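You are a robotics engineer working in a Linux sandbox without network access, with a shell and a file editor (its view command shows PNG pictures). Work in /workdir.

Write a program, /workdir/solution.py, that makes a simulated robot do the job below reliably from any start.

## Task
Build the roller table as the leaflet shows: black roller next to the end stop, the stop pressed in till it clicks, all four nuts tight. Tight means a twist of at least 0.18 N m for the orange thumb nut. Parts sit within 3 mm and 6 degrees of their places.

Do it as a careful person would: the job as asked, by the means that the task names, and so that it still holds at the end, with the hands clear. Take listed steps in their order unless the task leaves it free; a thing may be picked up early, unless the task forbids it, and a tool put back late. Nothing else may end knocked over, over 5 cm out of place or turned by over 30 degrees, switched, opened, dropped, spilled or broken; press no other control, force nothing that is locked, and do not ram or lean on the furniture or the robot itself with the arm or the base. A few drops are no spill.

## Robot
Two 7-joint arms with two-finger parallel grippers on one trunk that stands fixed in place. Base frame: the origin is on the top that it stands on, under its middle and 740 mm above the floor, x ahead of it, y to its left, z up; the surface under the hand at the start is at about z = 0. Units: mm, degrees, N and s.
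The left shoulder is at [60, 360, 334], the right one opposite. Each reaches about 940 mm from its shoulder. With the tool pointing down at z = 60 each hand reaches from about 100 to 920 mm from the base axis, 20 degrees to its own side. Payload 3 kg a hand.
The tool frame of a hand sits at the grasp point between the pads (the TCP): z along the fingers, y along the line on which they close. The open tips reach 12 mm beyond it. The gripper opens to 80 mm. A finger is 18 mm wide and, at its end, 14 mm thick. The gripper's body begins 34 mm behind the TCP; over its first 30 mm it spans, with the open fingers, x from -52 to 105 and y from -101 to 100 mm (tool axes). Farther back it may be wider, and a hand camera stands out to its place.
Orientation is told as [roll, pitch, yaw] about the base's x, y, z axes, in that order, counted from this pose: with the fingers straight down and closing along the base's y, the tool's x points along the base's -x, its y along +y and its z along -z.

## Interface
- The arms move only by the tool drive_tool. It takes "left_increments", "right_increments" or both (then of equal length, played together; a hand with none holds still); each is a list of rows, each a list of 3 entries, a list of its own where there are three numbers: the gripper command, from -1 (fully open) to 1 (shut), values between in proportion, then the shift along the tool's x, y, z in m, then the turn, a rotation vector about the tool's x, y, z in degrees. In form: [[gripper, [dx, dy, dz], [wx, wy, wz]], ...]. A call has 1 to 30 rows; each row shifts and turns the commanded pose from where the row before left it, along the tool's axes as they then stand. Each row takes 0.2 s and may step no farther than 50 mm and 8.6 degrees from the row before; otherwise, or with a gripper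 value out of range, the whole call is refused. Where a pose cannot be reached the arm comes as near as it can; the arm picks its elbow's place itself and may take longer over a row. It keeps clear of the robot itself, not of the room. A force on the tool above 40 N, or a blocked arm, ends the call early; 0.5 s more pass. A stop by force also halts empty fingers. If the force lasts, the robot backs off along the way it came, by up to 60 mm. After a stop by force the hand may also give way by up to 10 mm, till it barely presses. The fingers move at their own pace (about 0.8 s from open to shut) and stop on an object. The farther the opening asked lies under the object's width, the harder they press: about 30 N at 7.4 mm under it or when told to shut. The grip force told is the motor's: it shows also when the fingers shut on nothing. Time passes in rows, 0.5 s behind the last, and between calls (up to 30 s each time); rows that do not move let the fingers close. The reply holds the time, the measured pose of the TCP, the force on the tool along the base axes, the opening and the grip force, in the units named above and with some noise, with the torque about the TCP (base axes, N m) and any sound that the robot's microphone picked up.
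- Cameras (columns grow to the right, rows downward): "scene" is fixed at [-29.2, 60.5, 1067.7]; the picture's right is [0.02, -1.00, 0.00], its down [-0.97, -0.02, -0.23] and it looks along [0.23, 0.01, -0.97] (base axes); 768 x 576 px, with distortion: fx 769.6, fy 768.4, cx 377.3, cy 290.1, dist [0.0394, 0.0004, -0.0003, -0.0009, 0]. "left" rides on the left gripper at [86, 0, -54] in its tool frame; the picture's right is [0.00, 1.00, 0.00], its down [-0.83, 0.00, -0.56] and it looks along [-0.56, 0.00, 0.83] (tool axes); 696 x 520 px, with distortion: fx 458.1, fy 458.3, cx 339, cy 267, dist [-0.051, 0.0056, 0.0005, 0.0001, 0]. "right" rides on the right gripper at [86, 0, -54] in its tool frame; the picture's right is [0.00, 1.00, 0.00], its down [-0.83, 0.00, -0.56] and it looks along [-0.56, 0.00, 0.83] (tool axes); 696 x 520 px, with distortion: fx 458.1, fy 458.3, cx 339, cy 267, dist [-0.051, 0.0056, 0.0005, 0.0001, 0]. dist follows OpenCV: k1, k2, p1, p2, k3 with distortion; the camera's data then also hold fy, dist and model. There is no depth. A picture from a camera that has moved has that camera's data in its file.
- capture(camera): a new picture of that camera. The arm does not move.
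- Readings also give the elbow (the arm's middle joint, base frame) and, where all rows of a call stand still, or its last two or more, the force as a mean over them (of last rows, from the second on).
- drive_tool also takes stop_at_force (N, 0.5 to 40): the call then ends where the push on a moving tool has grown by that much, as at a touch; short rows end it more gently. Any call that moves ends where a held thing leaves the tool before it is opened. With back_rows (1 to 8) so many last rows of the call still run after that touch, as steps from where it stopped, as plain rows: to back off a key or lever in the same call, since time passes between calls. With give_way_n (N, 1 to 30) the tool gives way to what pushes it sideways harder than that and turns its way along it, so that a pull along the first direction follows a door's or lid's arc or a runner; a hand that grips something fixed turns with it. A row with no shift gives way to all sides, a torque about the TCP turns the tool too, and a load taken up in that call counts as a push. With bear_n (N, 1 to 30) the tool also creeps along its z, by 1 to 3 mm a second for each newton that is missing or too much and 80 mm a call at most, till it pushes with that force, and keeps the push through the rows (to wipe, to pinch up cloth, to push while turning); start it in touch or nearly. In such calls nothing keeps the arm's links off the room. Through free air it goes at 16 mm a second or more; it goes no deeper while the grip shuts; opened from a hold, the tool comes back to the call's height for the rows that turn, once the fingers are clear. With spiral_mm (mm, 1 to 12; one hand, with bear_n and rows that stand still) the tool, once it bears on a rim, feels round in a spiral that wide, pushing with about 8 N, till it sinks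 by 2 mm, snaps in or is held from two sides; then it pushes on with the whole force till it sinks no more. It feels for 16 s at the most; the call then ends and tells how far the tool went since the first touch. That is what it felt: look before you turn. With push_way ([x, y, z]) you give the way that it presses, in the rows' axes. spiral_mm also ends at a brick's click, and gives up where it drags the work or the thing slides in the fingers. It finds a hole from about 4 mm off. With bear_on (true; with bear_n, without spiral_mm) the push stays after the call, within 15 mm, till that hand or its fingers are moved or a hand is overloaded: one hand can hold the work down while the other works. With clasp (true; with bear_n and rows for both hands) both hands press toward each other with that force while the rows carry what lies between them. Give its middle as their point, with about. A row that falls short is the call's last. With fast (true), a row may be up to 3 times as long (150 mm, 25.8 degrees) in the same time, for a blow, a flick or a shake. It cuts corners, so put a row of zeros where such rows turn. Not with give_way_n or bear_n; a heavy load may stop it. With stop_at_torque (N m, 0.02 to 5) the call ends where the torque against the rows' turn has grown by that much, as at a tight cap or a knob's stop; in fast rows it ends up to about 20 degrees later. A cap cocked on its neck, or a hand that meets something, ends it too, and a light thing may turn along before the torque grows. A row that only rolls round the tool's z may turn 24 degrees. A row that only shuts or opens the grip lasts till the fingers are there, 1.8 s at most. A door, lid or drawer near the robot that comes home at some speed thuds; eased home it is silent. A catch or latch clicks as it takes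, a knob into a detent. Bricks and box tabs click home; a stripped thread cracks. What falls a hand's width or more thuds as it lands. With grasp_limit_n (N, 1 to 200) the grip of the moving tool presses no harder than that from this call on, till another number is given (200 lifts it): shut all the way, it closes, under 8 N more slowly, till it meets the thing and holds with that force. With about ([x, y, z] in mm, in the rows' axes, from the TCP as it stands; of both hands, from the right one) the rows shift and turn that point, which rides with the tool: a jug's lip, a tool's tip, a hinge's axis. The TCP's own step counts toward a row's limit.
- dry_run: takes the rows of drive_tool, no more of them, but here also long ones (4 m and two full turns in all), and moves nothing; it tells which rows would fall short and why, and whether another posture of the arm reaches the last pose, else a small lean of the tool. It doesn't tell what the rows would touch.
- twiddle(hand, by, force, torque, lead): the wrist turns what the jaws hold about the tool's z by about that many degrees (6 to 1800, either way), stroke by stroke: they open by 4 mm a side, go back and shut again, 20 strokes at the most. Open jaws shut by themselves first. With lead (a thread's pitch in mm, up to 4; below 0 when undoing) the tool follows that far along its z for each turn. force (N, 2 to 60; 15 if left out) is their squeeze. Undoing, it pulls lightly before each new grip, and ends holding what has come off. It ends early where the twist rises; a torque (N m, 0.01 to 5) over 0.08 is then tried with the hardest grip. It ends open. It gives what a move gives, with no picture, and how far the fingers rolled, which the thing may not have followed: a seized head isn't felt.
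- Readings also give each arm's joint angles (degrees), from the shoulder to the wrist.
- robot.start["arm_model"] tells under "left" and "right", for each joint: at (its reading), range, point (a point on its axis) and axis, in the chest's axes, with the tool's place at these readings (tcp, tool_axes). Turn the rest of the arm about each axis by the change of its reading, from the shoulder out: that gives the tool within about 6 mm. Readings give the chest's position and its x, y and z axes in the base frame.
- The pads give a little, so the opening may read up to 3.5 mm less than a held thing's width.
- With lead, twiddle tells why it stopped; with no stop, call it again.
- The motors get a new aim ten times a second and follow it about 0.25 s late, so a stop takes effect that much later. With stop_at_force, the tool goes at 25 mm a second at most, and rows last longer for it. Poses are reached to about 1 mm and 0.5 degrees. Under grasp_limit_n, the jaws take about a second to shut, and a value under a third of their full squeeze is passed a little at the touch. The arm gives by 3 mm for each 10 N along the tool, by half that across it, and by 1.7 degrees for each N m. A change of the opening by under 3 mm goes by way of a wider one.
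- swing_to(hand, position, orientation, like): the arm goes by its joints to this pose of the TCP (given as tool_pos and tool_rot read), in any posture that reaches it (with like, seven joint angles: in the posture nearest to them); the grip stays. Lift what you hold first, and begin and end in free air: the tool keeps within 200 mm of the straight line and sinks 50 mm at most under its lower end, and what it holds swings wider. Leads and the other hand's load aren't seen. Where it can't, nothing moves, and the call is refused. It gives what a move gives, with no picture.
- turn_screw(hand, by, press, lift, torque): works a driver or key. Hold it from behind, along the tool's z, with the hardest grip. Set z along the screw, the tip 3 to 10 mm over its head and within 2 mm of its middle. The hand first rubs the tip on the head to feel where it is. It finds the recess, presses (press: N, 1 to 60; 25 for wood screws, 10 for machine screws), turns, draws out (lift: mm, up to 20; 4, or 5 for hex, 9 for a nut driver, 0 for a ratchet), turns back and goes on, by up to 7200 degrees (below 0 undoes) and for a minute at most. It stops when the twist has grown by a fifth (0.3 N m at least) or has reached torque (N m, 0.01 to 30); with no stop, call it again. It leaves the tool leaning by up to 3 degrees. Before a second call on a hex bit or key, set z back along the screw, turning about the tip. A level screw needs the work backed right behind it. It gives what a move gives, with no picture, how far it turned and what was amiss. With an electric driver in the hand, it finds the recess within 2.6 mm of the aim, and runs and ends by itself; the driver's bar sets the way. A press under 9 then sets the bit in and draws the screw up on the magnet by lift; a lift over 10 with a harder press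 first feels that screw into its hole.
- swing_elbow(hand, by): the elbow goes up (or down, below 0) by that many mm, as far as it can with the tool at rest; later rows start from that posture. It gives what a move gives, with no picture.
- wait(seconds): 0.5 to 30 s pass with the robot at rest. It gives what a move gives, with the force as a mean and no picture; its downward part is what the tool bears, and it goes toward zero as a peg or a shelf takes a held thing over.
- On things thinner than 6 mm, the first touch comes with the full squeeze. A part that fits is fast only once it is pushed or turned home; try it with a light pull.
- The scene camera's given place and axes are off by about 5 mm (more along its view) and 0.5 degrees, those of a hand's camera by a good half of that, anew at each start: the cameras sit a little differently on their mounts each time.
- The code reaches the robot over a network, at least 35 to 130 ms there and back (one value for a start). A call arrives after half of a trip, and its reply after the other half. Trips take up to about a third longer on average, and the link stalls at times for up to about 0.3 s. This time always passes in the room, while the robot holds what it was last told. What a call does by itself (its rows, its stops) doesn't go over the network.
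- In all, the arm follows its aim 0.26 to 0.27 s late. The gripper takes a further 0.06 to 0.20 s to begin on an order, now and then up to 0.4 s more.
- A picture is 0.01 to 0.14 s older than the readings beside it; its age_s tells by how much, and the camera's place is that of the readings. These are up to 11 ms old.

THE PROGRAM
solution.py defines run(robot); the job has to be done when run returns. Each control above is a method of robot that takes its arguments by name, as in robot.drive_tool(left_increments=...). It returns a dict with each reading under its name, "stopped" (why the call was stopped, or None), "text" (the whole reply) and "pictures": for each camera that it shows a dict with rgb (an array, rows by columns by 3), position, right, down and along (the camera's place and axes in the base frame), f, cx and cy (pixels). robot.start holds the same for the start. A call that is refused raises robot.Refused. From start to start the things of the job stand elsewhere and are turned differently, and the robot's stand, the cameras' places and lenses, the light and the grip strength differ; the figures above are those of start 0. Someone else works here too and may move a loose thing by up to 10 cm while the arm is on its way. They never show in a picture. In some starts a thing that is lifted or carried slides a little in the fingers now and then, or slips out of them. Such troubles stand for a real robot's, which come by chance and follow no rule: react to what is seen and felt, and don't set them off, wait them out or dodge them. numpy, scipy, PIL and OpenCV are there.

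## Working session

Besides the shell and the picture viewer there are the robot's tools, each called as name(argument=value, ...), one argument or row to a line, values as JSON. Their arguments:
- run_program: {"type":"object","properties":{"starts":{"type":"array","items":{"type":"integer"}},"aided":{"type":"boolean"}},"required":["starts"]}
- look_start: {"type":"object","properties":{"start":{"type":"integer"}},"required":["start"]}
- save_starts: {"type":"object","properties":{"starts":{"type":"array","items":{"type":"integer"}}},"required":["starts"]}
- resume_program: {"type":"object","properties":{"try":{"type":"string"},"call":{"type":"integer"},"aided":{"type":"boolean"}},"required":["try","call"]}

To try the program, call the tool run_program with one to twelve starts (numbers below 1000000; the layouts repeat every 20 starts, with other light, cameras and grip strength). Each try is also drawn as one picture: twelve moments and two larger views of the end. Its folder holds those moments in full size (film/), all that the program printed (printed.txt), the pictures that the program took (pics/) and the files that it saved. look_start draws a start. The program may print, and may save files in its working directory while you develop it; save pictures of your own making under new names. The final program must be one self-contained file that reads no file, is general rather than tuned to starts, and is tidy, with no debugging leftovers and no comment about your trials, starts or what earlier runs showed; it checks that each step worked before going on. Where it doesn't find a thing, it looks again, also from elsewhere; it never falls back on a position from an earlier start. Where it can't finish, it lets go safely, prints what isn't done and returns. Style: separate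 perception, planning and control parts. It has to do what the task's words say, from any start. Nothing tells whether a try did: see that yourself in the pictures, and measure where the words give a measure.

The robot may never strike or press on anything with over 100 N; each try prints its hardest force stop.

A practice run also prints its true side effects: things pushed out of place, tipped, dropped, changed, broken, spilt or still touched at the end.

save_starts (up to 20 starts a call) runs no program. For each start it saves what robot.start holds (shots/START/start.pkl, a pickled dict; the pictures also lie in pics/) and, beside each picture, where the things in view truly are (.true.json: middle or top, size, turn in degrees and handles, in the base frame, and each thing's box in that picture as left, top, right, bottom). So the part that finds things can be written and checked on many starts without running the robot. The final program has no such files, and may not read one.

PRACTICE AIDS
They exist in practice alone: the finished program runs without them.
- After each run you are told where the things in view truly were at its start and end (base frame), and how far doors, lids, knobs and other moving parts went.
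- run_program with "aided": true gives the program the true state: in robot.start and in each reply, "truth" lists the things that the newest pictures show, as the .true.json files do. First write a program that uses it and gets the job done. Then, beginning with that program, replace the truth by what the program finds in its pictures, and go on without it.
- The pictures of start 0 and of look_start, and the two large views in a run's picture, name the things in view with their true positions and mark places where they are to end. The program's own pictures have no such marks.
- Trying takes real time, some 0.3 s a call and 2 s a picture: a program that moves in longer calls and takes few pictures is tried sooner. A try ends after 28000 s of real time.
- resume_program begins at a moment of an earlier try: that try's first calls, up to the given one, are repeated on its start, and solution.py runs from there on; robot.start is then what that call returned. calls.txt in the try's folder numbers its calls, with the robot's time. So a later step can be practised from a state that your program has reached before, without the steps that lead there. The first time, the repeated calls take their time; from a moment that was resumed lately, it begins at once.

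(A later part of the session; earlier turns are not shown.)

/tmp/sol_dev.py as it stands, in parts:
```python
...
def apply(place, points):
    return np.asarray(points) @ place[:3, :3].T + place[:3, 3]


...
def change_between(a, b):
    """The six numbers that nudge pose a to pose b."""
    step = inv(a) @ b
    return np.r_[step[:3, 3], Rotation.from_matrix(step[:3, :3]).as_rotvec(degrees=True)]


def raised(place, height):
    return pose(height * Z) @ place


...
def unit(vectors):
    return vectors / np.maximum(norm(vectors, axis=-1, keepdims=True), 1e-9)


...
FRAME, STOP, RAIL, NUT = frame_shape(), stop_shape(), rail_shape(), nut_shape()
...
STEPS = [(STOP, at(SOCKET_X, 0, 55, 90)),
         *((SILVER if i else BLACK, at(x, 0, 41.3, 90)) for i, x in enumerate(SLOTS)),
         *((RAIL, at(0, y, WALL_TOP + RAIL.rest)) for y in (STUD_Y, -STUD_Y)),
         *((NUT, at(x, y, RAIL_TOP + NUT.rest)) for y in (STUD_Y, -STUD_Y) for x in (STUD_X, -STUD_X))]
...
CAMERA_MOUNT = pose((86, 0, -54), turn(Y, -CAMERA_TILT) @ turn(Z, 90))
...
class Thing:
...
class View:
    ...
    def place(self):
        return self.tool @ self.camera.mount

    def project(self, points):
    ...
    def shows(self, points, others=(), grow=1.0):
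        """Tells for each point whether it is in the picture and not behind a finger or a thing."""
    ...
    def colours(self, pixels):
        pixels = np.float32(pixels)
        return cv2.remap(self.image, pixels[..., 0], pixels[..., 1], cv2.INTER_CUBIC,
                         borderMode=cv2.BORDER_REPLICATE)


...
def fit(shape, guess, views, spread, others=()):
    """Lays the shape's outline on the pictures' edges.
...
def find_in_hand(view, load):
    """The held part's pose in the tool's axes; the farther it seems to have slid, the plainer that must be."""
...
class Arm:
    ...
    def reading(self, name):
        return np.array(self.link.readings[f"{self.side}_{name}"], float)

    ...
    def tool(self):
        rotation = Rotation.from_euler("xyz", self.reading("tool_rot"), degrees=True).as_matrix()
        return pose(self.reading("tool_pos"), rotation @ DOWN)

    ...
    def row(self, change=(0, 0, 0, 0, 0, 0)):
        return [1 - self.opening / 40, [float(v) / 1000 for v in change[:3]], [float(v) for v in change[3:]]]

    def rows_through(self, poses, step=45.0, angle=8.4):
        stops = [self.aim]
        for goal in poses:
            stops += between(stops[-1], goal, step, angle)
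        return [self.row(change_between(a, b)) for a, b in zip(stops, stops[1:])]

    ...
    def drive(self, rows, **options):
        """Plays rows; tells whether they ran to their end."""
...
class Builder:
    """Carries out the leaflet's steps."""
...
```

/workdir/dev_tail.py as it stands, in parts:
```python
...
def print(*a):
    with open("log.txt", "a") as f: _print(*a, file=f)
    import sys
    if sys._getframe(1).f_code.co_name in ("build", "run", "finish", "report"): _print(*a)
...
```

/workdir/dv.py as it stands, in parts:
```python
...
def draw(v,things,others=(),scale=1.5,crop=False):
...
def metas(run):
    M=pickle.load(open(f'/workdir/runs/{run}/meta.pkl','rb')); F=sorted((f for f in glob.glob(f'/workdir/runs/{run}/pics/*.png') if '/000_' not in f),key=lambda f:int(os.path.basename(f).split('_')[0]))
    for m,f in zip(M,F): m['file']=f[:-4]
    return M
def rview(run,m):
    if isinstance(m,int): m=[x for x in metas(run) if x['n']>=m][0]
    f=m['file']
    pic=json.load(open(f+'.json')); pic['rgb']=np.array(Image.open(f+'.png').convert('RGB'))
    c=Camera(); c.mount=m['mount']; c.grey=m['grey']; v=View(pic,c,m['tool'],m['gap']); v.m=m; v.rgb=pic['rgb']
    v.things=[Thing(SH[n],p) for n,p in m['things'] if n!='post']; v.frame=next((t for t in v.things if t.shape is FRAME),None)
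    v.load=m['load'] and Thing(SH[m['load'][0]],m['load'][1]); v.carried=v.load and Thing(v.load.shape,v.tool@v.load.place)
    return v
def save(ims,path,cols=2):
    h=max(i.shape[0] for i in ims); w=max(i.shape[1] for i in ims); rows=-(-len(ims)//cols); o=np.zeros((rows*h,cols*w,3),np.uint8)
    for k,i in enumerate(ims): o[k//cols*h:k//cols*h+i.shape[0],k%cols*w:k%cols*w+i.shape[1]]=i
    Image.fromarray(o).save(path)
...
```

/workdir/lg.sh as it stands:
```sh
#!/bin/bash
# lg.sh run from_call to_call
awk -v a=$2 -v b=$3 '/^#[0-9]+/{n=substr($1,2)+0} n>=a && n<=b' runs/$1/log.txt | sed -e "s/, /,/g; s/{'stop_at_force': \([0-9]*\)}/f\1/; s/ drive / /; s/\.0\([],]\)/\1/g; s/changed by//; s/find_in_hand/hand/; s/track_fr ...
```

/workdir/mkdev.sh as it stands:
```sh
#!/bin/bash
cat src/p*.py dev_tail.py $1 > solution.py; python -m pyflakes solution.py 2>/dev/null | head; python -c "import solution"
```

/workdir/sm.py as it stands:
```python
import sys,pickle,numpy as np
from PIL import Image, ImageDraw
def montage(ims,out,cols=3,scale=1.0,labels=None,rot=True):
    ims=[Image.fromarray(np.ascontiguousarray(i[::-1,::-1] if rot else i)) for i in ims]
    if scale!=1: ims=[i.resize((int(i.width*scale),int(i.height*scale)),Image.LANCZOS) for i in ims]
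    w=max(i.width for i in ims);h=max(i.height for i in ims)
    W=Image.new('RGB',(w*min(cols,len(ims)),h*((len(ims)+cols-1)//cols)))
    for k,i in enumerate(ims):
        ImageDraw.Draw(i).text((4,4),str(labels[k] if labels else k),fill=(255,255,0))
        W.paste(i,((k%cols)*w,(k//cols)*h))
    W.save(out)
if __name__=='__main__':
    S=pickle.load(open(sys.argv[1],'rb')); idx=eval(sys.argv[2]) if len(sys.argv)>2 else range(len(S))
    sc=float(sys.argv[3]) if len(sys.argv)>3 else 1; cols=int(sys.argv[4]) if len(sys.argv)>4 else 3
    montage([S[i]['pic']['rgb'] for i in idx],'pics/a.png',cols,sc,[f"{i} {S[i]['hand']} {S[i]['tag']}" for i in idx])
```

View /workdir/runs/033_start45/film.png

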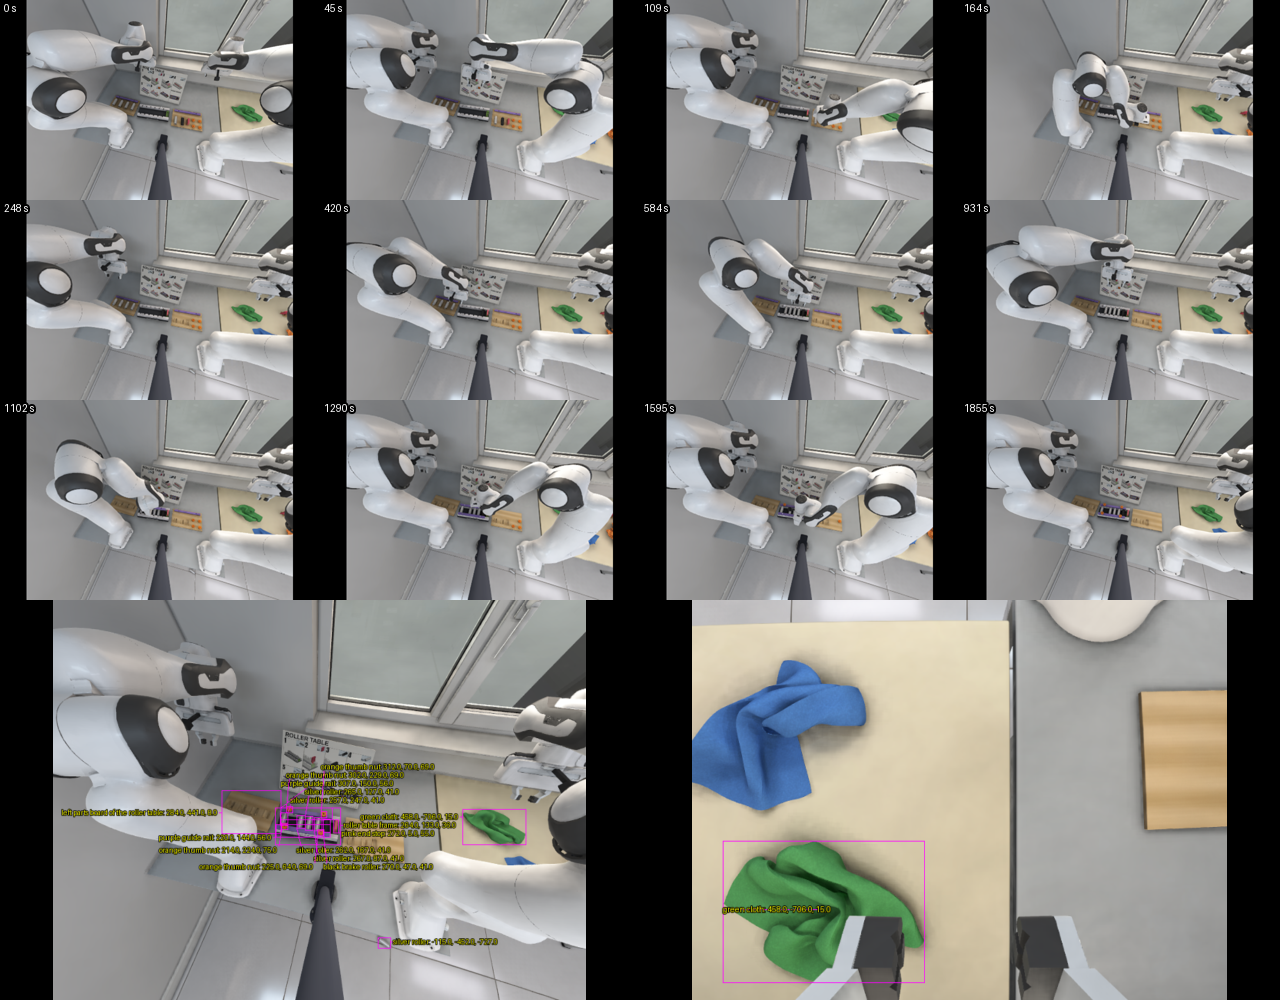

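```bash
cd /workdir; ./lg.sh 033_start45 63 76 200; echo ...; ./lg.sh 033_start45 222 231 170; echo ...; ./lg.sh 033_start45 335 400 230 | grep -v "^#[0-9]* [0-9.]* [lr][0-9]*  .*gap \(79\|80\)\|refit\|look" | head -70
```

```text
#63 look
   fit frame [0.18,-0.02,-0,-0,0,-0.03] 0.85 224
   fit check_seat black [0.7,0.24,-0,0,-0,-0] 0.91 69
== build_in silver
#64 144.9 r30  [463.2,-342.3,298.5] [18.7,21.7,65.4] F [-0.6,0,0] T 0.0 gap 27.6 q [-8,128,-52]  
#65 148.3 r14  [379.1,-539.6,339.4] [-0.1,34.3,-0.1] F [0,-0.8,0.4] T 0.01 gap 27.6 q [-22,129,-16]  
#66 dry every row is in reach
   plan (0,'left',3.1,[237,-76,21],[17,0,7.5],[0,0,0],[60,0,41],12,(25,-4.5),[-0,-0,-177]) 211
#67 155.7 l30  [361.2,31.3,231.3] [-7.5,2.4,-137] F [-0.1,-0.7,-0.7] T -0.03 gap 41.7 q [20,139,-89]  
#68 159.5 l16  [218.6,-76.8,79.5] [0.1,0,-177.4] F [0.6,-0.2,0.4] T -0.02 gap 41.7 q [24,143,-94]  
#69 look
   fit refit silver [0.43,0.8,-0,0,-0,-0.17] 0.92 154
#70 163.0 l14 f6 [222,-76,28.9] [0.1,0,-177.4] F [-0.3,-0.3,-0.1] T 0.0 gap 41.7 q [17,141,-88]  
#71 164.2 l1  [222,-75.9,29] [0.1,0,-177.4] F [0.2,-0.1,0.4] T -0.01 gap 23.6 q [17,141,-88]  
#72 165.6 l4  [220.5,-75.8,39.9] [0.1,0,-177.4] F [0.5,-1.2,-0.1] T -0.04 gap 23.6 q [18,142,-89]  
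== insert
#73 167.7 l13  [231.8,-24.3,118.9] [6,-3.8,-178.1] F [0.4,0.6,0.6] T -0.06 gap 0.1 q [39,155,-123] row 8: the held thing left the tool 
silver: the silver roller slipped out of the fingers
== recover
#74 169.7 swing l0  [231.7,-23.9,118.4] [6,-3.8,-178.1] F [-0.7,-0.1,0.6] T 0.02 gap 0.1 q [5,155,-128]  ['heard: thud,thud']
#75 177.1 l30  [333.8,59.2,255.3] [-20.1,14.4,-56.7] F [-0.1,-0.2,0] T 0.04 gap 80.1 q [-12,138,-20]  
#76 180.7 l15  [350.9,130.2,340.9] [0.2,34.3,0] F [0.1,0.3,-0.3] T 0.0 gap 80.1 q [-13,130,28]  
...
#222 555.0 l3  [290.6,536.8,43.2] [-0.2,20.2,-3.1] F [0.3,-0.1,0] T 0.02 gap 23.6 q [-20,163,-18]  
== insert
#223 559.2 l17  [261.5,212.3,79.4] [-16.8,19.5,-1.9] F [-0.4,0.2,-0.9] T 0.02 gap 23.5 q [1,172,-16]  
#224 look
   fit hand silver [0.31,-0.25,-0.58,0,0.43,0.03] 0.78 82
   fit frame [-0.05,0.21,0,-0,0,-0.01] 0.8 170
#225 561.0 l3  [262.1,210.8,77.3] [-17.1,18.8,-2] F [-0.3,-0.6,-1.5] T 0.02 gap 23.5 q [1,172,-17]  
#226 562.2 l2  [263.2,210.7,75.3] [-17.1,18.8,-2] F [-0.1,-0.5,-0.1] T 0.0 gap 23.5 q [1,172,-18]  
#227 566.4 l29 f3 [262.2,210.8,56.9] [-17.1,18.8,-2] F [0.2,0.4,-1.2] T -0.01 gap 23.5 q [2,170,-24] row 18: touch 
   height 5.97
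#228 567.6 l1  [262.5,210.5,56.6] [-17,18.8,-2] F [0,3,0.3] T 0.02 gap 27.8 q [2,170,-24]  
#229 569.8 l8  [270.8,221.2,96.5] [-17.1,18.8,-2] F [-0.3,-0.9,-0.1] T -0.01 gap 27.7 q [-0,173,-13]  
#230 look
   fit frame [0.03,-0.03,0,0,0,0.01] 0.89 257
   fit check_seat silver [0.11,-0.35,0,-0,0,0] 0.94 107
== build_in silver
silver: no silver roller can be reached
== recover
#231 571.3 l1  [270.8,221.1,96.5] [-16.8,18.9,-1.9] F [0.5,-0.8,-0.1] T -0.03 gap 31.2 q [-0,173,-12]  
...
   stray silver [281,148,41] -> None 5
#342 885.7 swing l0  [349.2,451.3,339.8] [-0.1,33.9,0.1] F [0.2,0,0.3] T -0.01 gap 80.0 q [-0,138,-11]  
   fit frame [-0.46,1.04,-0,0,-0,-0.05] 0.88 256
== inspect
   stray silver [261,194,44] -> ([258.5,207.2,42],[-0,0,1],4) 4
   scene fra:265,149,0/-86 lea:426,126,0/-94 rai:340,-172,14/93 nut:218,-231,18/180 nut:221,-286,18/56 nut:274,-229,18/90 nut:277,-284,18/90 rai:350,438,14/87 sil:258,207,42/4 [[-2.73,1.46,2.78,-0.1,0.16,0.11],[-1.68,-2.36,0.01,-0
== build_in silver
   plan None 0
== relay
silver: no silver roller can be reached
== recover
   fit frame [0.16,-1.05,-0,0,-0,-0.04] 0.89 506
   scene fra:264,148,0/-86 lea:426,126,0/-94 rai:340,-172,14/93 nut:218,-231,18/180 nut:221,-286,18/56 nut:274,-229,18/90 nut:277,-284,18/90 rai:350,438,14/87 sil:258,207,42/4 [[-2.73,1.46,2.78,-0.1,0.16,0.11],[-1.68,-2.36,0.01,-0
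== build_in silver
   plan None 0
== relay
#353 dry every row is in reach
   plan (0,'left',18.6,[258,207,42],[0.2,0,12.6],[0,24,0],[237,-76,21],0,(25,-2.0),[-13,23,-1]) 3
#354 933.5 l11  [278.9,220.5,99.8] [-12.9,23.5,-1.2] F [1.1,0.1,-0.7] T 0.02 gap 29.3 q [16,169,-6]  
#356 937.1 l14 f6 [259,210.2,54.6] [-12.9,23.5,-1.2] F [-0.8,1.5,0.6] T 0.0 gap 29.1 q [18,169,-12]  
#357 938.3 l1  [259,210.4,54.6] [-13.3,23.4,-1.4] F [0.6,1.2,1] T -0.01 gap 23.3 q [18,169,-13]  
#358 939.7 l4  [259.3,210.5,66.7] [-13.4,23.4,-1.4] F [-0.5,0.6,0.1] T 0.03 gap 23.3 q [18,170,-11]  
== put_down
#359 946.5 l30  [234.9,-76.3,56.9] [0.2,24,-177.2] F [0.1,0.3,0.3] T 0.0 gap 23.3 q [34,138,-43]  
   fit hand silver [1.35,-0.15,-0.82,-0,0.73,-0.02] 0.59 83
#361 948.0 l2  [238.7,-76.6,42.2] [-0.2,23.4,-177.8] F [-0.5,-0.2,0] T 0.0 gap 23.3 q [33,137,-42]  
#362 949.9 l13 f3 [238.4,-76.3,36.3] [-0.2,23.2,-177.5] F [0.7,0.9,0.2] T -0.03 gap 23.3 q [32,136,-41] row 6: touch 
#363 950.9 l1  [238.6,-77.3,36] [-0.2,23.1,-177.5] F [0.2,-0.3,0.7] T 0.0 gap 29.4 q [32,136,-41]  
#364 953.0 l8  [228.2,-77,76.4] [-0.2,23.2,-177.5] F [-0.3,0,0.2] T 0.0 gap 29.4 q [37,140,-47]  
== inspect
#366 955.1 swing l0  [228.1,-77,76.1] [-0.2,23.1,-177.5] F [0,1,-0.1] T 0.02 gap 29.4 q [2,141,-53]  
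   stray silver [238,-76,21] -> ([238.1,-75.4,21.2],[-0,0,1],-178) 5
#376 992.6 swing l0  [378,540.9,339] [-0.1,34,0.2] F [-0.3,-0.5,0.1] T 0.0 gap 80.1 q [-0,129,-20]  
#378 dry right hand would fall short: row 24 (row 24: the arm would meet the other arm; short by 23.0 mm and 2.0 degrees; another posture of the arm reaches the last pose)
#379 dry right hand would fall short: row 24 (row 24: the arm would meet the other arm; short by 23.0 mm and 2.0 degrees; another posture of the arm reaches the last pose)
#380 dry right hand would fall short: row 24 (row 24: the arm would meet the other arm; short by 17.0 mm and 1.0 degrees; another posture of the arm reaches the last pose)
#381 dry right hand would fall short: row 24 (row 24: the arm would meet the other arm; short by 17.0 mm and 1.0 degrees; another posture of the arm reaches the last pose)
#382 dry right hand would fall short: row 24 (row 24: the arm would meet the other arm; short by 9.0 mm and 0.0 degrees; another posture of the arm reaches the last pose)
#383 dry right hand would fall short: row 24 (row 24: the arm would meet the other arm; short by 9.0 mm and 0.0 degrees; another posture of the arm reaches the last pose)
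#384 dry every row is in reach
   plan (6,'right',3.6,[238,-75,21],[11.2,0,9.4],[0,15,0],[-100,0,41],16,(25,-4.5),[0,15,-178]) 65
#385 1002.3 r30  [291.8,-96.2,97.5] [0.2,20.8,164.4] F [0,-0.1,0.1] T 0.0 gap 41.5 q [17,162,-53]  
#386 1003.9 r5  [214.8,-76.5,78.8] [0.1,15,-177.8] F [0.9,0.2,0.6] T -0.03 gap 41.5 q [21,165,-56]  
#388 1007.3 r13 f6 [225.3,-74.9,31.7] [0,14.9,-177.4] F [0.8,0.1,-0.6] T -0.03 gap 41.5 q [18,157,-36]  
#389 1009.0 r1  [225.3,-74.9,31.6] [0,15,-177.4] F [-0.9,-0.7,0.6] T 0.02 gap 23.9 q [18,157,-36]  
#390 1010.4 r4  [226.1,-75,43.4] [0,14.9,-177.4] F [0.2,0.5,-0.4] T -0.01 gap 23.9 q [18,158,-40]  
== insert
#391 1017.2 r30  [324.4,162.4,128.9] [-11.6,10.3,47.4] F [-0.3,0,0.3] T 0.02 gap 23.9 q [18,108,30]  
#392 1020.3 r12  [270.5,250.5,81.6] [-16.5,14.3,-0.5] F [-0.6,-0.3,-0.3] T -0.02 gap 23.9 q [15,83,70]  
   fit hand silver [-0.54,0.23,0.4,-0,0.63,-0.12] 0.8 92
   fit frame [0.4,0.38,0,0,-0,-0] 0.74 166
#394 1022.1 r3  [270.8,250.6,78.4] [-16.3,13.9,0] F [0.5,0.7,-0.2] T -0.02 gap 23.9 q [15,83,70]  
#395 1023.1 r2  [270.4,251.7,75.9] [-16.3,13.9,0] F [0.9,-0.2,0] T -0.01 gap 23.9 q [15,83,70]  
#396 1025.3 r29 f3 [271.1,251.7,70.1] [-16.3,13.9,0] F [-1.2,-0.4,0.5] T 0.01 gap 23.9 q [15,82,70] row 8: touch 
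   height 19.02
#397 1030.3 r5 {'bear_n': 4,'spiral_mm': 3.5} [270.6,251.4,50.5] [-16.3,14.3,0.1] F [0.2,0.2,0.7] T 0.03 gap 23.8 q [14,82,70] row 5: it sank and bears again,or is held from two sides ['the right tool went since the first touch: [
   height -0.49
#398 1031.5 r1  [270.6,251.5,50.5] [-16.3,14.3,0.1] F [1,0,-0.5] T 0.02 gap 27.4 q [14,82,70]  
#399 1033.7 r8  [276.6,264,89.7] [-16.3,14.3,0.1] F [0.1,0.6,-0.3] T 0.01 gap 27.4 q [15,78,70]  
   fit frame [-0.58,-0.22,-0,-0,-0,0.02] 0.92 202
   fit check_seat silver [0.54,0.08,0,-0,0,0] 0.92 106
== build_in rail
```

```bash
cd /workdir; ./lg.sh 033_start44 498 510 230; echo; ./lg.sh 033_start44 344 356 230; echo; ./lg.sh 033_start45 704 718 200
```

```text
#498 1066.0 r14 f6 [341.6,-179.2,22.7] [-0.1,-0.2,87.7] F [0.2,0,-0.5] T 0.04 gap 42.2 q [0,164,-49]  
#499 1067.7 r1  [341.6,-179.2,22.6] [-0.1,-0.2,87.7] F [0.2,0.6,0.1] T 0.0 gap 25.0 q [0,164,-49]  
#500 1069.1 r4  [341.4,-179.3,33.7] [-0.1,-0.2,87.7] F [-0.1,0.8,-1] T 0.03 gap 25.0 q [1,165,-49]  
== insert
#501 1073.2 r17  [224.6,214.2,96] [0.3,-0.2,87] F [-0.6,0,-0.8] T -0.02 gap 25.0 q [18,117,-3]  
#502 look
   fit hand nut [2.32,-0.3,-1.98,0,-1.91,-0] 0.6 73
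   fit frame [0.69,-0.08,0,0,0,0.01] 0.93 14
#503 1074.9 r3  [224,211.8,92.6] [0.1,1.6,87] F [0.2,-0.7,0.2] T -0.01 gap 25.0 q [18,116,-3]  
#504 1076.0 r2  [224.6,210.9,90.6] [0.1,1.6,87] F [0.7,1,-0.3] T -0.03 gap 25.0 q [18,116,-3]  
#505 1077.8 r19 f3 [224.7,211.1,85.8] [0.1,1.6,87] F [-0.5,-0.2,1.4] T -0.01 gap 25.0 q [17,116,-3] row 6: touch 
   height 7.17
#506 1081.5 r15 {'bear_n': 4} [222.8,213.2,85.8] [0,1.4,-12.9] F [-0.8,-1,4.8] T 0.02 gap 25.0 q [0,117,85]  
#507 1082.9 r1  [223.1,213,85.8] [0,1.4,-12.9] F [0.1,-0.5,0.1] T 0.03 gap 33.1 q [0,117,85]  
#508 1085.1 r8  [222.9,212.6,126.2] [0,1.4,-12.9] F [-0.2,-0.4,0.3] T 0.02 gap 33.1 q [0,118,85]  
#509 look
   fit frame [-0.3,-0.11,-0,-0,-0,-0.14] 0.89 104
   fit check_seat nut [-1.85,0.31,-0,-0,0,0] 0.36 96
   fit check_seat nut [1.14,0.62,-0,-0,0,0] 0.23 95
nut: the nut does not show in its place
== recover
#510 1088.2 r11  [350.8,131.5,337.8] [0,34.4,0] F [-0.7,0.1,0.9] T -0.01 gap 80.1 q [3,95,46]  

#344 725.5 r3  [341.1,-180.3,33.6] [0.2,0.1,73] F [-0.3,0.2,0.5] T 0.03 gap 24.9 q [1,165,-35]  
== insert
#345 730.1 r19  [310.7,209.8,95.3] [0.1,-0.2,72.4] F [0.7,1,-0.4] T -0.01 gap 24.9 q [17,111,4]  
#346 look
   fit hand nut [2.47,-0.3,-1.02,0,-1.64,0] 0.59 75
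   fit frame [0.33,0.53,0,-0,0,-0.13] 0.84 37
#347 731.8 r3  [310.7,207.4,93.2] [0,1.6,72.4] F [-0.1,0.3,0.1] T 0.0 gap 24.9 q [17,110,4]  
#348 732.8 r2  [311.5,207.1,90.3] [0,1.7,71.9] F [0.5,0.5,-0.3] T 0.0 gap 24.9 q [17,110,4]  
#349 734.9 r19 f3 [312.2,206.7,85.1] [0,1.6,71.9] F [-0.2,-0.1,0.2] T -0.01 gap 24.9 q [16,110,3] row 8: touch 
   height 7.21
#350 741.3 r5 {'bear_n': 4,'spiral_mm': 3.5} [312.7,208.4,81.9] [-0.1,1.6,71.1] F [-0.2,0.1,0.2] T -0.05 gap 24.4 q [15,109,4] row 5: it sank and bears again,or is held from two sides ['the right tool went since the first touch: [
   height 4.01
#351 744.9 r15 {'bear_n': 4} [313,209.1,81.4] [-0.3,1.7,-28.9] F [-1.3,-14.2,5.2] T -0.02 gap 23.7 q [-2,110,91]  
#352 746.4 r1  [313,209.1,81.3] [-0.3,1.7,-28.9] F [0.3,0.4,0.6] T 0.05 gap 32.5 q [-2,110,91]  
#353 748.8 r9  [313.5,212.1,123.1] [-0.3,1.7,-28.9] F [-0.1,0,-1.2] T 0.03 gap 32.5 q [-2,110,92]  
#354 749.8 r2  [313.1,209.3,123.1] [-0.3,1.7,-28.9] F [0.2,-0.1,0.1] T -0.01 gap 32.5 q [-2,111,92]  
#355 look
   fit frame [1.05,0.6,0,0,-0,0.79] 0.63 46
   fit check_seat nut [0.21,0.46,-0,-0,0,0] 0.85 95
   fit check_seat nut [-1.46,-1.96,0,0,0,-0] 0.25 95
== tighten nut
#356 dry every row is in reach

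#704 1673.9 r2  [215.4,223.5,90.3] [0.1,-1.6,-176.7] F [0.4,0.1,0.1] T 0.0 gap 24.9 q [32,114,-91]  
#705 1675.8 r19 f3 [215.3,224.2,86.1] [-0.3,-1.7,-176.7] F [-0.4,-0.3,0.8] T -0.01 gap 24.9 q [32,114,-91] row 7: touch 
   height 8.5
#706 1681.5 r5 {'bear_n': 4,'spiral_mm': 3.5} [214,223.7,83.6] [0,-1.6,-177.1] F [1,1.3,0.2] T 0.02 gap 24.9 q [32,114,-90] row 5: it sank and bears again,or is held from two sides ['the right tool we
   height 6.0
#707 1685.0 r15 {'bear_n': 4} [214.3,224,83.4] [0,-1.7,82.8] F [-0.9,-1.9,5.7] T 0.01 gap 24.9 q [12,116,0]  
#708 1686.7 r1  [214.3,224,83.3] [0,-1.7,82.7] F [0.1,-0.4,0.1] T 0.0 gap 32.9 q [12,116,0]  
#709 1688.9 r8  [214.3,222.5,122.6] [0,-1.7,82.7] F [0.1,0.1,0] T 0.03 gap 32.9 q [14,117,-1]  
#710 1689.9 r2  [214.3,223.7,125.7] [0,-1.7,82.7] F [0.2,0.5,0.6] T 0.01 gap 32.9 q [14,117,-1]  
#711 look
   fit frame [-0.84,0.28,-0,-0,-0,0.6] 0.97 32
   fit check_seat nut [-0.39,-0.06,-0,-0,0,0] 0.87 95
   fit check_seat nut [2.54,-0.16,-0,0,0,0] 0.34 95
== tighten nut
#712 dry every row is in reach
#713 1695.0 r19  [213.8,224.4,116.9] [0,0.2,-161.7] F [0.3,0.2,0.7] T -0.02 gap 32.9 q [35,114,-104]  
#714 look
   fit frame [0.72,-0.65,-0,-0,-0,-0.77] 0.95 37
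   fit check_seat nut [-0.12,-0.51,-0,0,0,0] 0.88 95
   fit check_seat nut [-0.15,0.01,-0,0,-0,0] 0.25 95
nut: the nut is no longer on its stud
== recover
#715 1696.9 swing r0  [213.5,224.1,117] [0.2,0,-161.8] F [-0.1,0.4,-0.6] T -0.01 gap 32.9 q [3,115,-121]  
#716 1704.0 r30  [319.6,171.6,243.3] [17.4,10.4,70.9] F [-0.2,-1.3,-0.3] T 0.0 gap 80.0 q [-16,103,-20]  
#717 1707.0 r12  [350.5,129.3,339.8] [0.2,34.1,0.3] F [-0.6,-0.1,-0.8] T 0.0 gap 80.0 q [-22,95,42]  
#718 look
   fit frame [-0.88,0.43,-0,0,-0,0.64] 0.83 165
   fit check_seat nut [0.07,-0.15,-0,0,0,0] 0.96 94
   fit check_seat nut [-1.57,-1.46,0,-0,0,0] 0.95 94
   scene fra:264,147,0/-86 lea:426,126,0/-94 [[-2.73,1.46,2.78,-0.1,0.16,0.11],[-1.68,-2.36,0.01,-0.03,-0.07,-0.05]]
== tighten nut
```

```bash
cd /workdir; cat > v.py <<'E'
from dv import *
ims=[]
v=rview('033_start45',714); ims.append(v.rgb)
v2=rview('033_start45',711); ims.append(v2.rgb)
for n in (502,509):
    v=rview('033_start44',n); ims.append(v.rgb)
save(ims,'/tmp/a.png')
v=rview('033_start45',714); nut=[t for t in v.things if t.shape is NUT]
for t in nut[-1:]:
    P=apply(t.place,NUT.skin[:,0]); N=NUT.skin[:,1]; sh=((unit(v.place[:3,3]-P)*N).sum(1)>0.4)&v.shows(P)
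    c=v.colours(v.project(P[sh])[None])[0]; r,g,b=np.log(c+3).T; ch=r-g+1j*(b-g)
    print(t.middle); print(np.c_[c,np.angle(ch,deg=True),abs(ch)])
E
python v.py
```

```text
[214.46 223.46  77.6 ]
[[172.37 111.17  84.81 -31.45   0.5 ]
 [177.15 110.35  78.05 -35.91   0.57]
 [176.53 112.41  83.42 -33.21   0.53]
 [139.81  89.6   91.17   2.23   0.43]
 [176.95 112.57  83.4  -33.29   0.53]
 [138.28  68.1   25.75 -52.82   1.14]
 [178.25 114.73  84.23 -34.8    0.53]
 [176.97 114.53  85.85 -33.29   0.51]
 [176.47 114.12  87.07 -31.6    0.5 ]
 [179.3  116.82  88.93 -32.27   0.5 ]
 [178.9  116.85  89.59 -31.74   0.49]
 [177.26 116.37  88.63 -32.69   0.49]
 [174.98 115.04  88.12 -32.23   0.49]
 [171.13 112.73  87.04 -31.57   0.48]
 [170.63 111.03  86.35 -30.12   0.49]
 [170.06 110.69  84.28 -32.18   0.5 ]]
```

View /tmp/a.png

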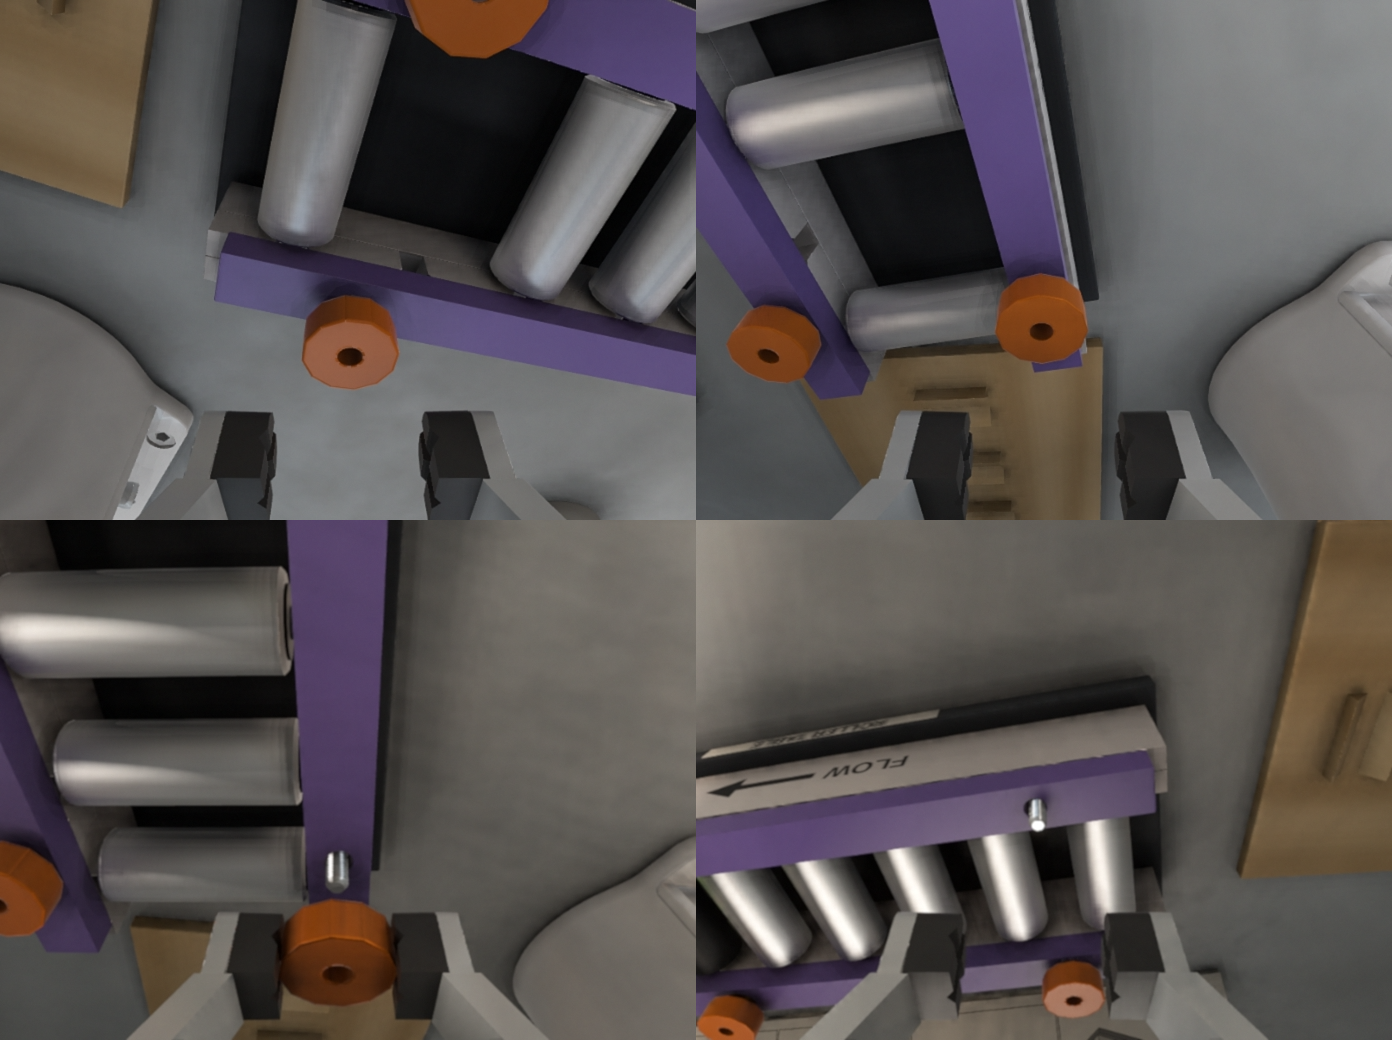

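```bash
cd /workdir; cat > v.py <<'E'
from dv import *
ims=[]
for run,n in (('033_start44',502),('033_start44',346),('033_start44',425),('033_start45',625)):
    v=rview(run,n)
    if not v.load: v=[rview(run,m) for m in metas(run) if m['n']>=n and m['load']][0]
    p=find_in_hand(v,v.load); g=v.tool@v.load.place
    spread=np.array((1.6,.6,1.2,0,2.2,.3))
    z=fit(NUT,g,[v],spread*(1,1,0,0,0,1)); f=fit(NUT,v.tool@p,[v],spread/20)
    print(run,v.m['n'],v.gap,change_between(v.load.place,p),round(f.score,2),'| fixed z',change_between(g,z.place),round(z.score,2), change_between(CAMERA_MOUNT,v.camera.mount))
    ims+= [draw(v,[Thing(NUT,q)],scale=3.5,crop=True) for q in (v.tool@p,z.place)]
save(ims,'/tmp/a.png',4)
E
python v.py
```

```text
Traceback (most recent call last):
  File "/workdir/v.py", line 9, in <module>
    print(run,v.m['n'],v.gap,change_between(v.load.place,p),round(f.score,2),'| fixed z',change_between(g,z.place),round(z.score,2), change_between(CAMERA_MOUNT,v.camera.mount))
                       ^^^^^
AttributeError: 'View' object has no attribute 'gap'
```

View /tmp/a.png

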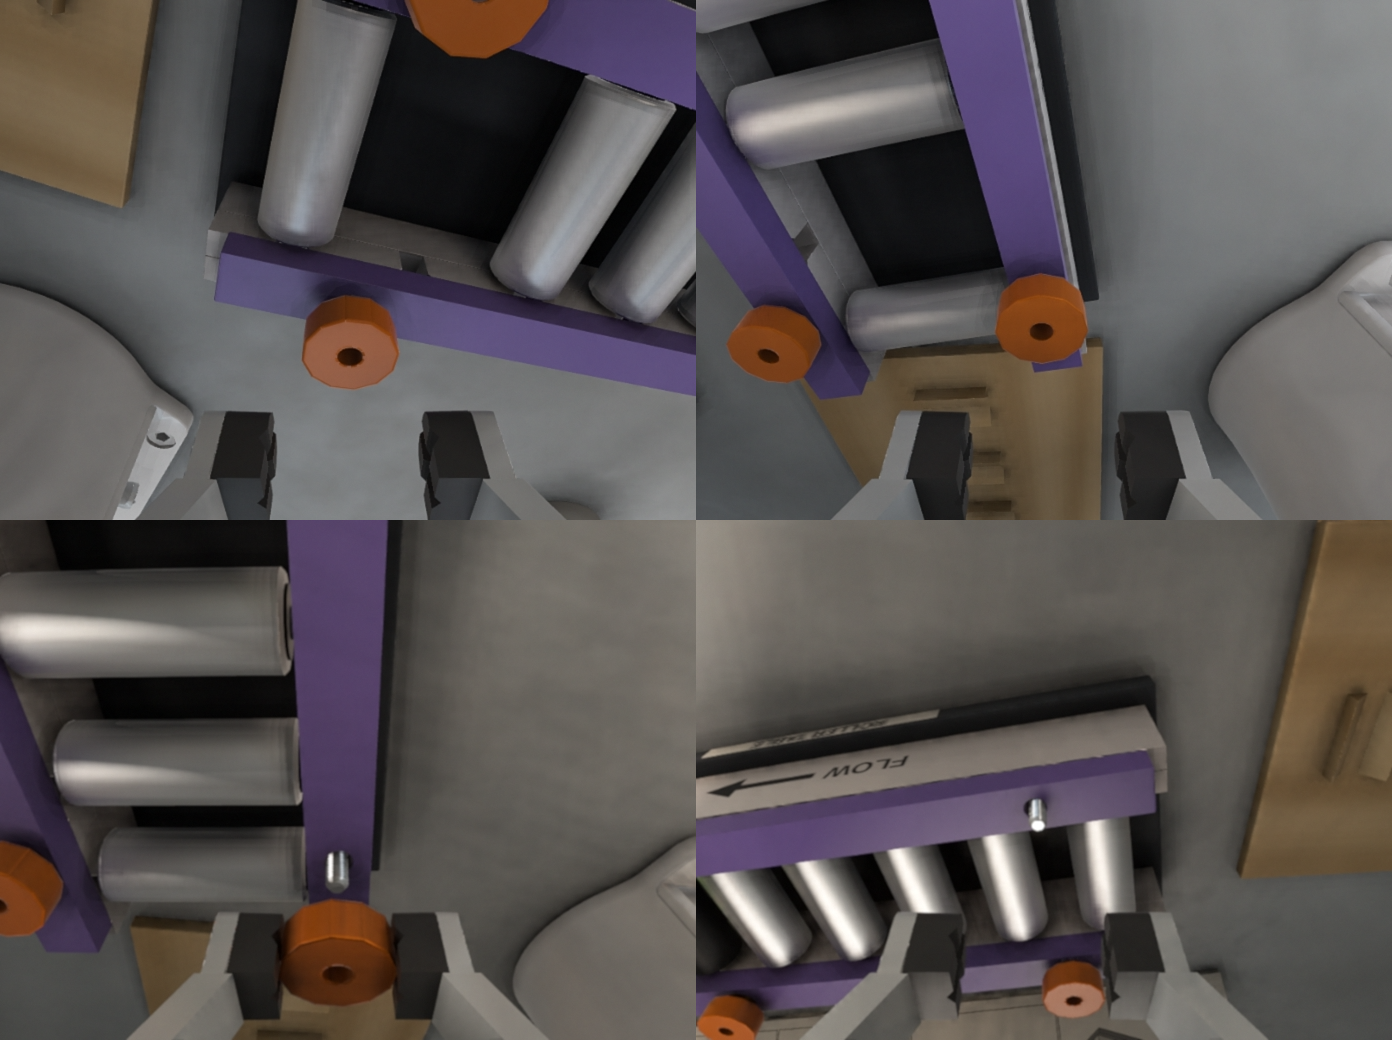

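```bash
cd /workdir; sed -i "s/v.gap,/v.m['gap'],/" v.py; python v.py && echo ok
```

```text
033_start44 502 25.0 [ 2.32 -0.3  -1.98  0.   -1.91 -0.  ] 0.6 | fixed z [-0.07 -0.1  -0.    0.    0.    0.  ] 0.44 [-0.29  0.41 -6.08  0.18  0.25  0.09]
033_start44 346 24.9 [ 2.47 -0.3  -1.02  0.   -1.64  0.  ] 0.59 | fixed z [ 1.12 -0.11 -0.   -0.    0.    0.  ] 0.48 [-0.29  0.41 -6.08  0.18  0.25  0.09]
033_start44 490 24.9 [ 0.54 -0.27 -0.9   0.    0.96  0.  ] 0.57 | fixed z [ 0.17 -0.25 -0.    0.    0.    0.  ] 0.46 [-0.29  0.41 -6.08  0.18  0.25  0.09]
033_start45 627 23.2 [-0.46  0.12 -3.23  0.    1.88  0.  ] 0.66 | fixed z [ 0.65 -0.26  0.    0.    0.    0.  ] 0.07 [-1.68 -2.36  0.01 -0.03 -0.07 -0.05]
ok
```

View /tmp/a.png

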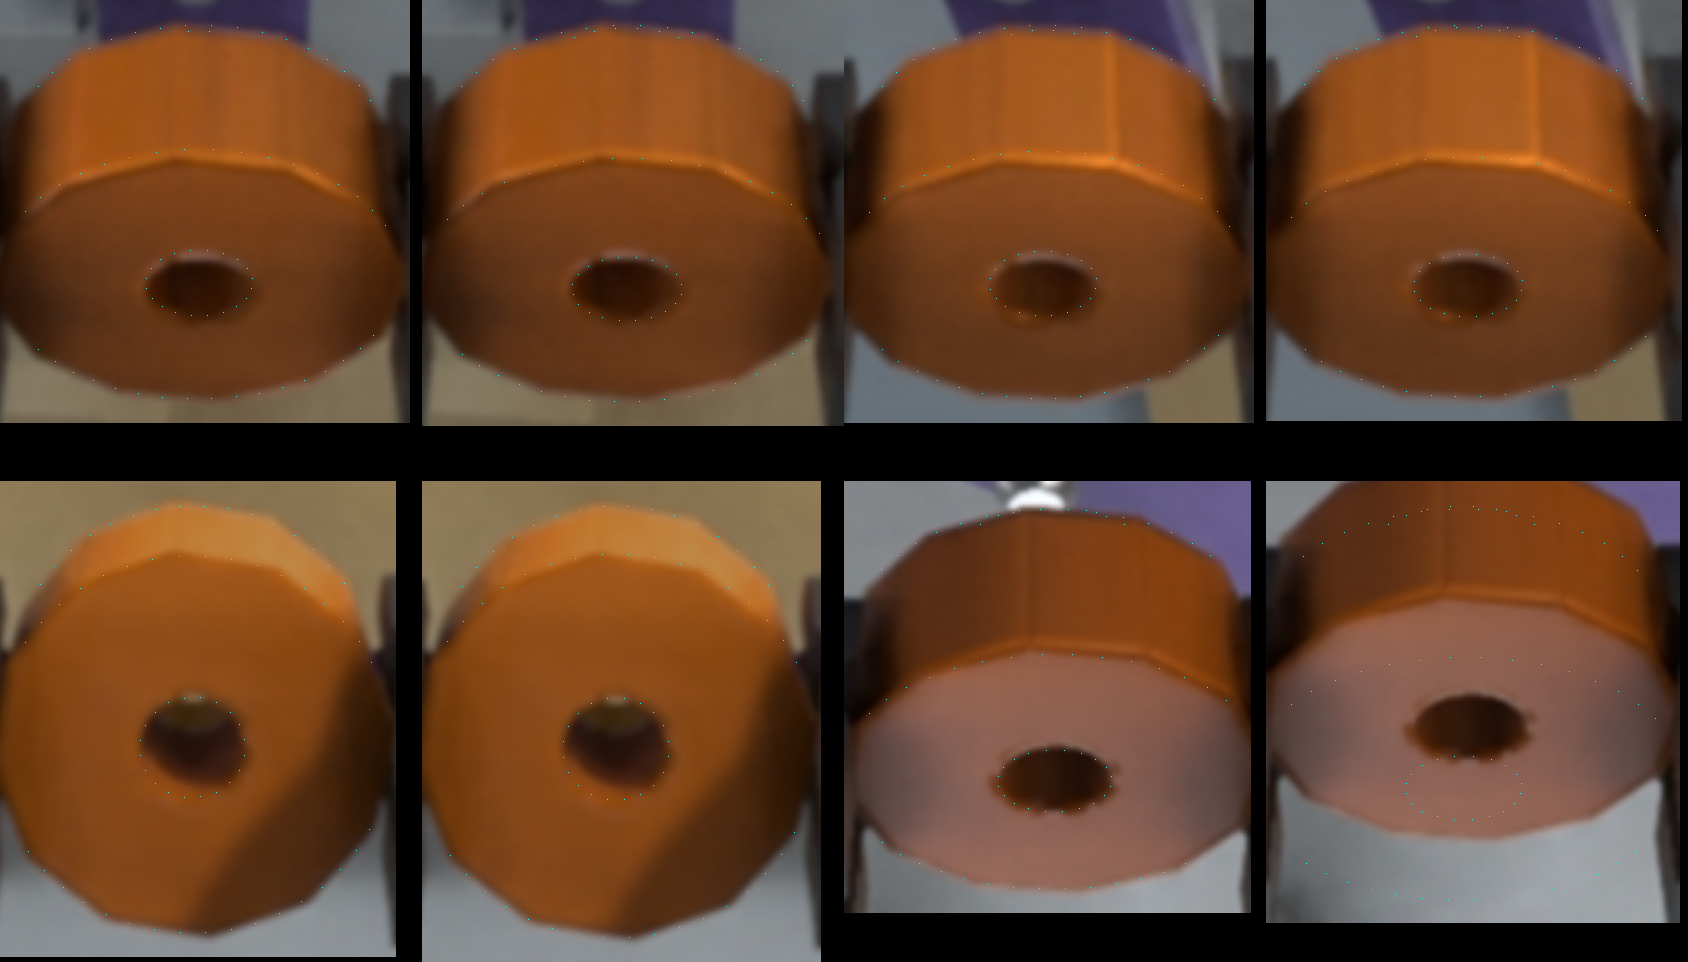

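```bash
cd /workdir; cat > v.py <<'E'
import re,glob,numpy as np
np.set_printoptions(precision=2,suppress=True,linewidth=200)
rows=[]
for f in sorted(glob.glob('runs/02[46]*/log.txt')+glob.glob('runs/03[23]*/log.txt')):
    cur=None
    for l in open(f):
        if l.startswith('== '):
            if cur and cur.get('h'): rows.append((f.split('/')[1],cur['e'],cur['h']))
            cur={} if l.startswith('== insert') else None
        elif cur is not None and l.startswith('   fit find_in_hand'):
            if ' nut ' in l and 'e' not in cur: cur['e']=eval(l[l.index('['):l.index(']')+1]); cur['h']=[]
            elif ' nut ' in l: cur=None
        elif cur and l.startswith('   height'): cur['h'].append(float(l.split()[1]))
print(len(rows)); A=[]
for r,e,h in rows:
    x,z=e[0],e[2]; zt=z-(h[-1]-5.6); c=.56*x+.83*z; xn=max(c/.56,-0.6); zn=(c-.56*xn)/.83
    A.append((x,z,e[4],c,xn,zn,zt,h[0],len(h)))
    if abs(zt)>0.9 or abs(z-zt)>0.9 or abs(zn-zt)>0.9: print(r,np.array(A[-1]))
A=np.array(A); ok=abs(A[:,6])<1.5
print('mean/std old z err',(A[ok,1]-A[ok,6]).mean(),(A[ok,1]-A[ok,6]).std(),'new',(A[ok,5]-A[ok,6]).mean(),(A[ok,5]-A[ok,6]).std())
print('x old',A[ok,0].mean(),A[ok,0].std(),'x new',A[ok,4].mean(),A[ok,4].std(),'c',A[ok,3].mean(),A[ok,3].std(),'pitch',A[ok,2].mean(),A[ok,2].std())
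print('spiral share',(A[:,8]>1).mean(),'rim heights',np.sort(A[A[:,8]>1,7]-A[A[:,8]>1,1]))
print('true heights',np.percentile(5.6-A[ok,6],[0,5,50,95,100]))
E
python v.py
```

```text
131
024_start20 [ 0.3  -1.5   0.73 -1.08 -0.6  -0.89 -1.71  5.81  1.  ]
024_start20 [ 0.64 -0.26  0.95  0.14  0.25  0.   -0.9   7.64  2.  ]
024_start20 [ 0.12 -3.27  1.27 -2.65 -0.6  -2.78 -3.8   6.13  1.  ]
024_start24 [ 0.64 -2.51  1.63 -1.72 -0.6  -1.67 -2.58  5.67  1.  ]
026_start25 [ 1.23 -1.05 -0.63 -0.18 -0.33  0.   -1.    5.55  1.  ]
026_start25 [ 0.61 -0.72  3.76 -0.26 -0.46  0.   -0.94  8.13  2.  ]
032_start35 [-0.05 -0.43  1.56 -0.38 -0.6  -0.06 -0.93  6.1   1.  ]
033_start44 [ 2.47 -1.02 -1.64  0.54  0.96  0.    0.57  7.21  2.  ]
033_start44 [ 2.32 -1.98 -1.91 -0.34 -0.6  -0.01 -3.55  7.17  1.  ]
033_start45 [-0.46 -3.23  1.88 -2.94 -0.6  -3.14 -4.59  6.96  1.  ]
033_start50 [-0.23 -2.25  2.88 -2.   -0.6  -2.   -2.74  8.19  2.  ]
mean/std old z err 0.19576000000000032 0.3698524332757593 new 0.3694612048192775 0.28024514436107373
x old 0.44359999999999994 0.550450579071364 x new 0.18615000000000004 0.4012883368423686 c 0.09828560000000003 0.24163965757433115 pitch 0.8376000000000001 0.9315650487217734
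spiral share 0.3282442748091603 rim heights [ 7.2   7.31  7.49  7.84  7.9   7.9   8.01  8.08  8.12  8.13  8.19  8.2   8.21  8.22  8.23  8.28  8.29  8.29  8.49  8.49  8.51  8.6   8.61  8.71  8.71  8.79  8.79  8.8   8.84  8.85  8.88  8.91  8.92
  9.03  9.05  9.1   9.12  9.13  9.14  9.16  9.21  9.9  10.44]
true heights [5.   5.58 6.   6.41 6.6 ]
```

```bash
cd /workdir; cat > x10.py <<'E'

STEPS[:] = STEPS[-4:]
_st = Builder.start_thread
_K = [0]
def _st2(self, arm):
    _st(self, arm); _K[0] += 1
    if _K[0] % 2:
        for _ in range(7):
            arm.drive(arm.rows_through([raised(arm.aim, 0.5)]) + [arm.row()] * 2)
            if arm.reading("ft_force")[2] < -5: break
    else:
        arm.drive([arm.row()] * 3)
        arm.drive(arm.rows_through([raised(arm.aim, 6)], 0.4), stop_at_force=3)
        arm.drive([arm.row()] * 3)
Builder.start_thread = _st2
def _t(self, seat): seat.fast = True
Builder.tighten = _t
E
./mkdev.sh x10.py
```

```text
(no output)
```

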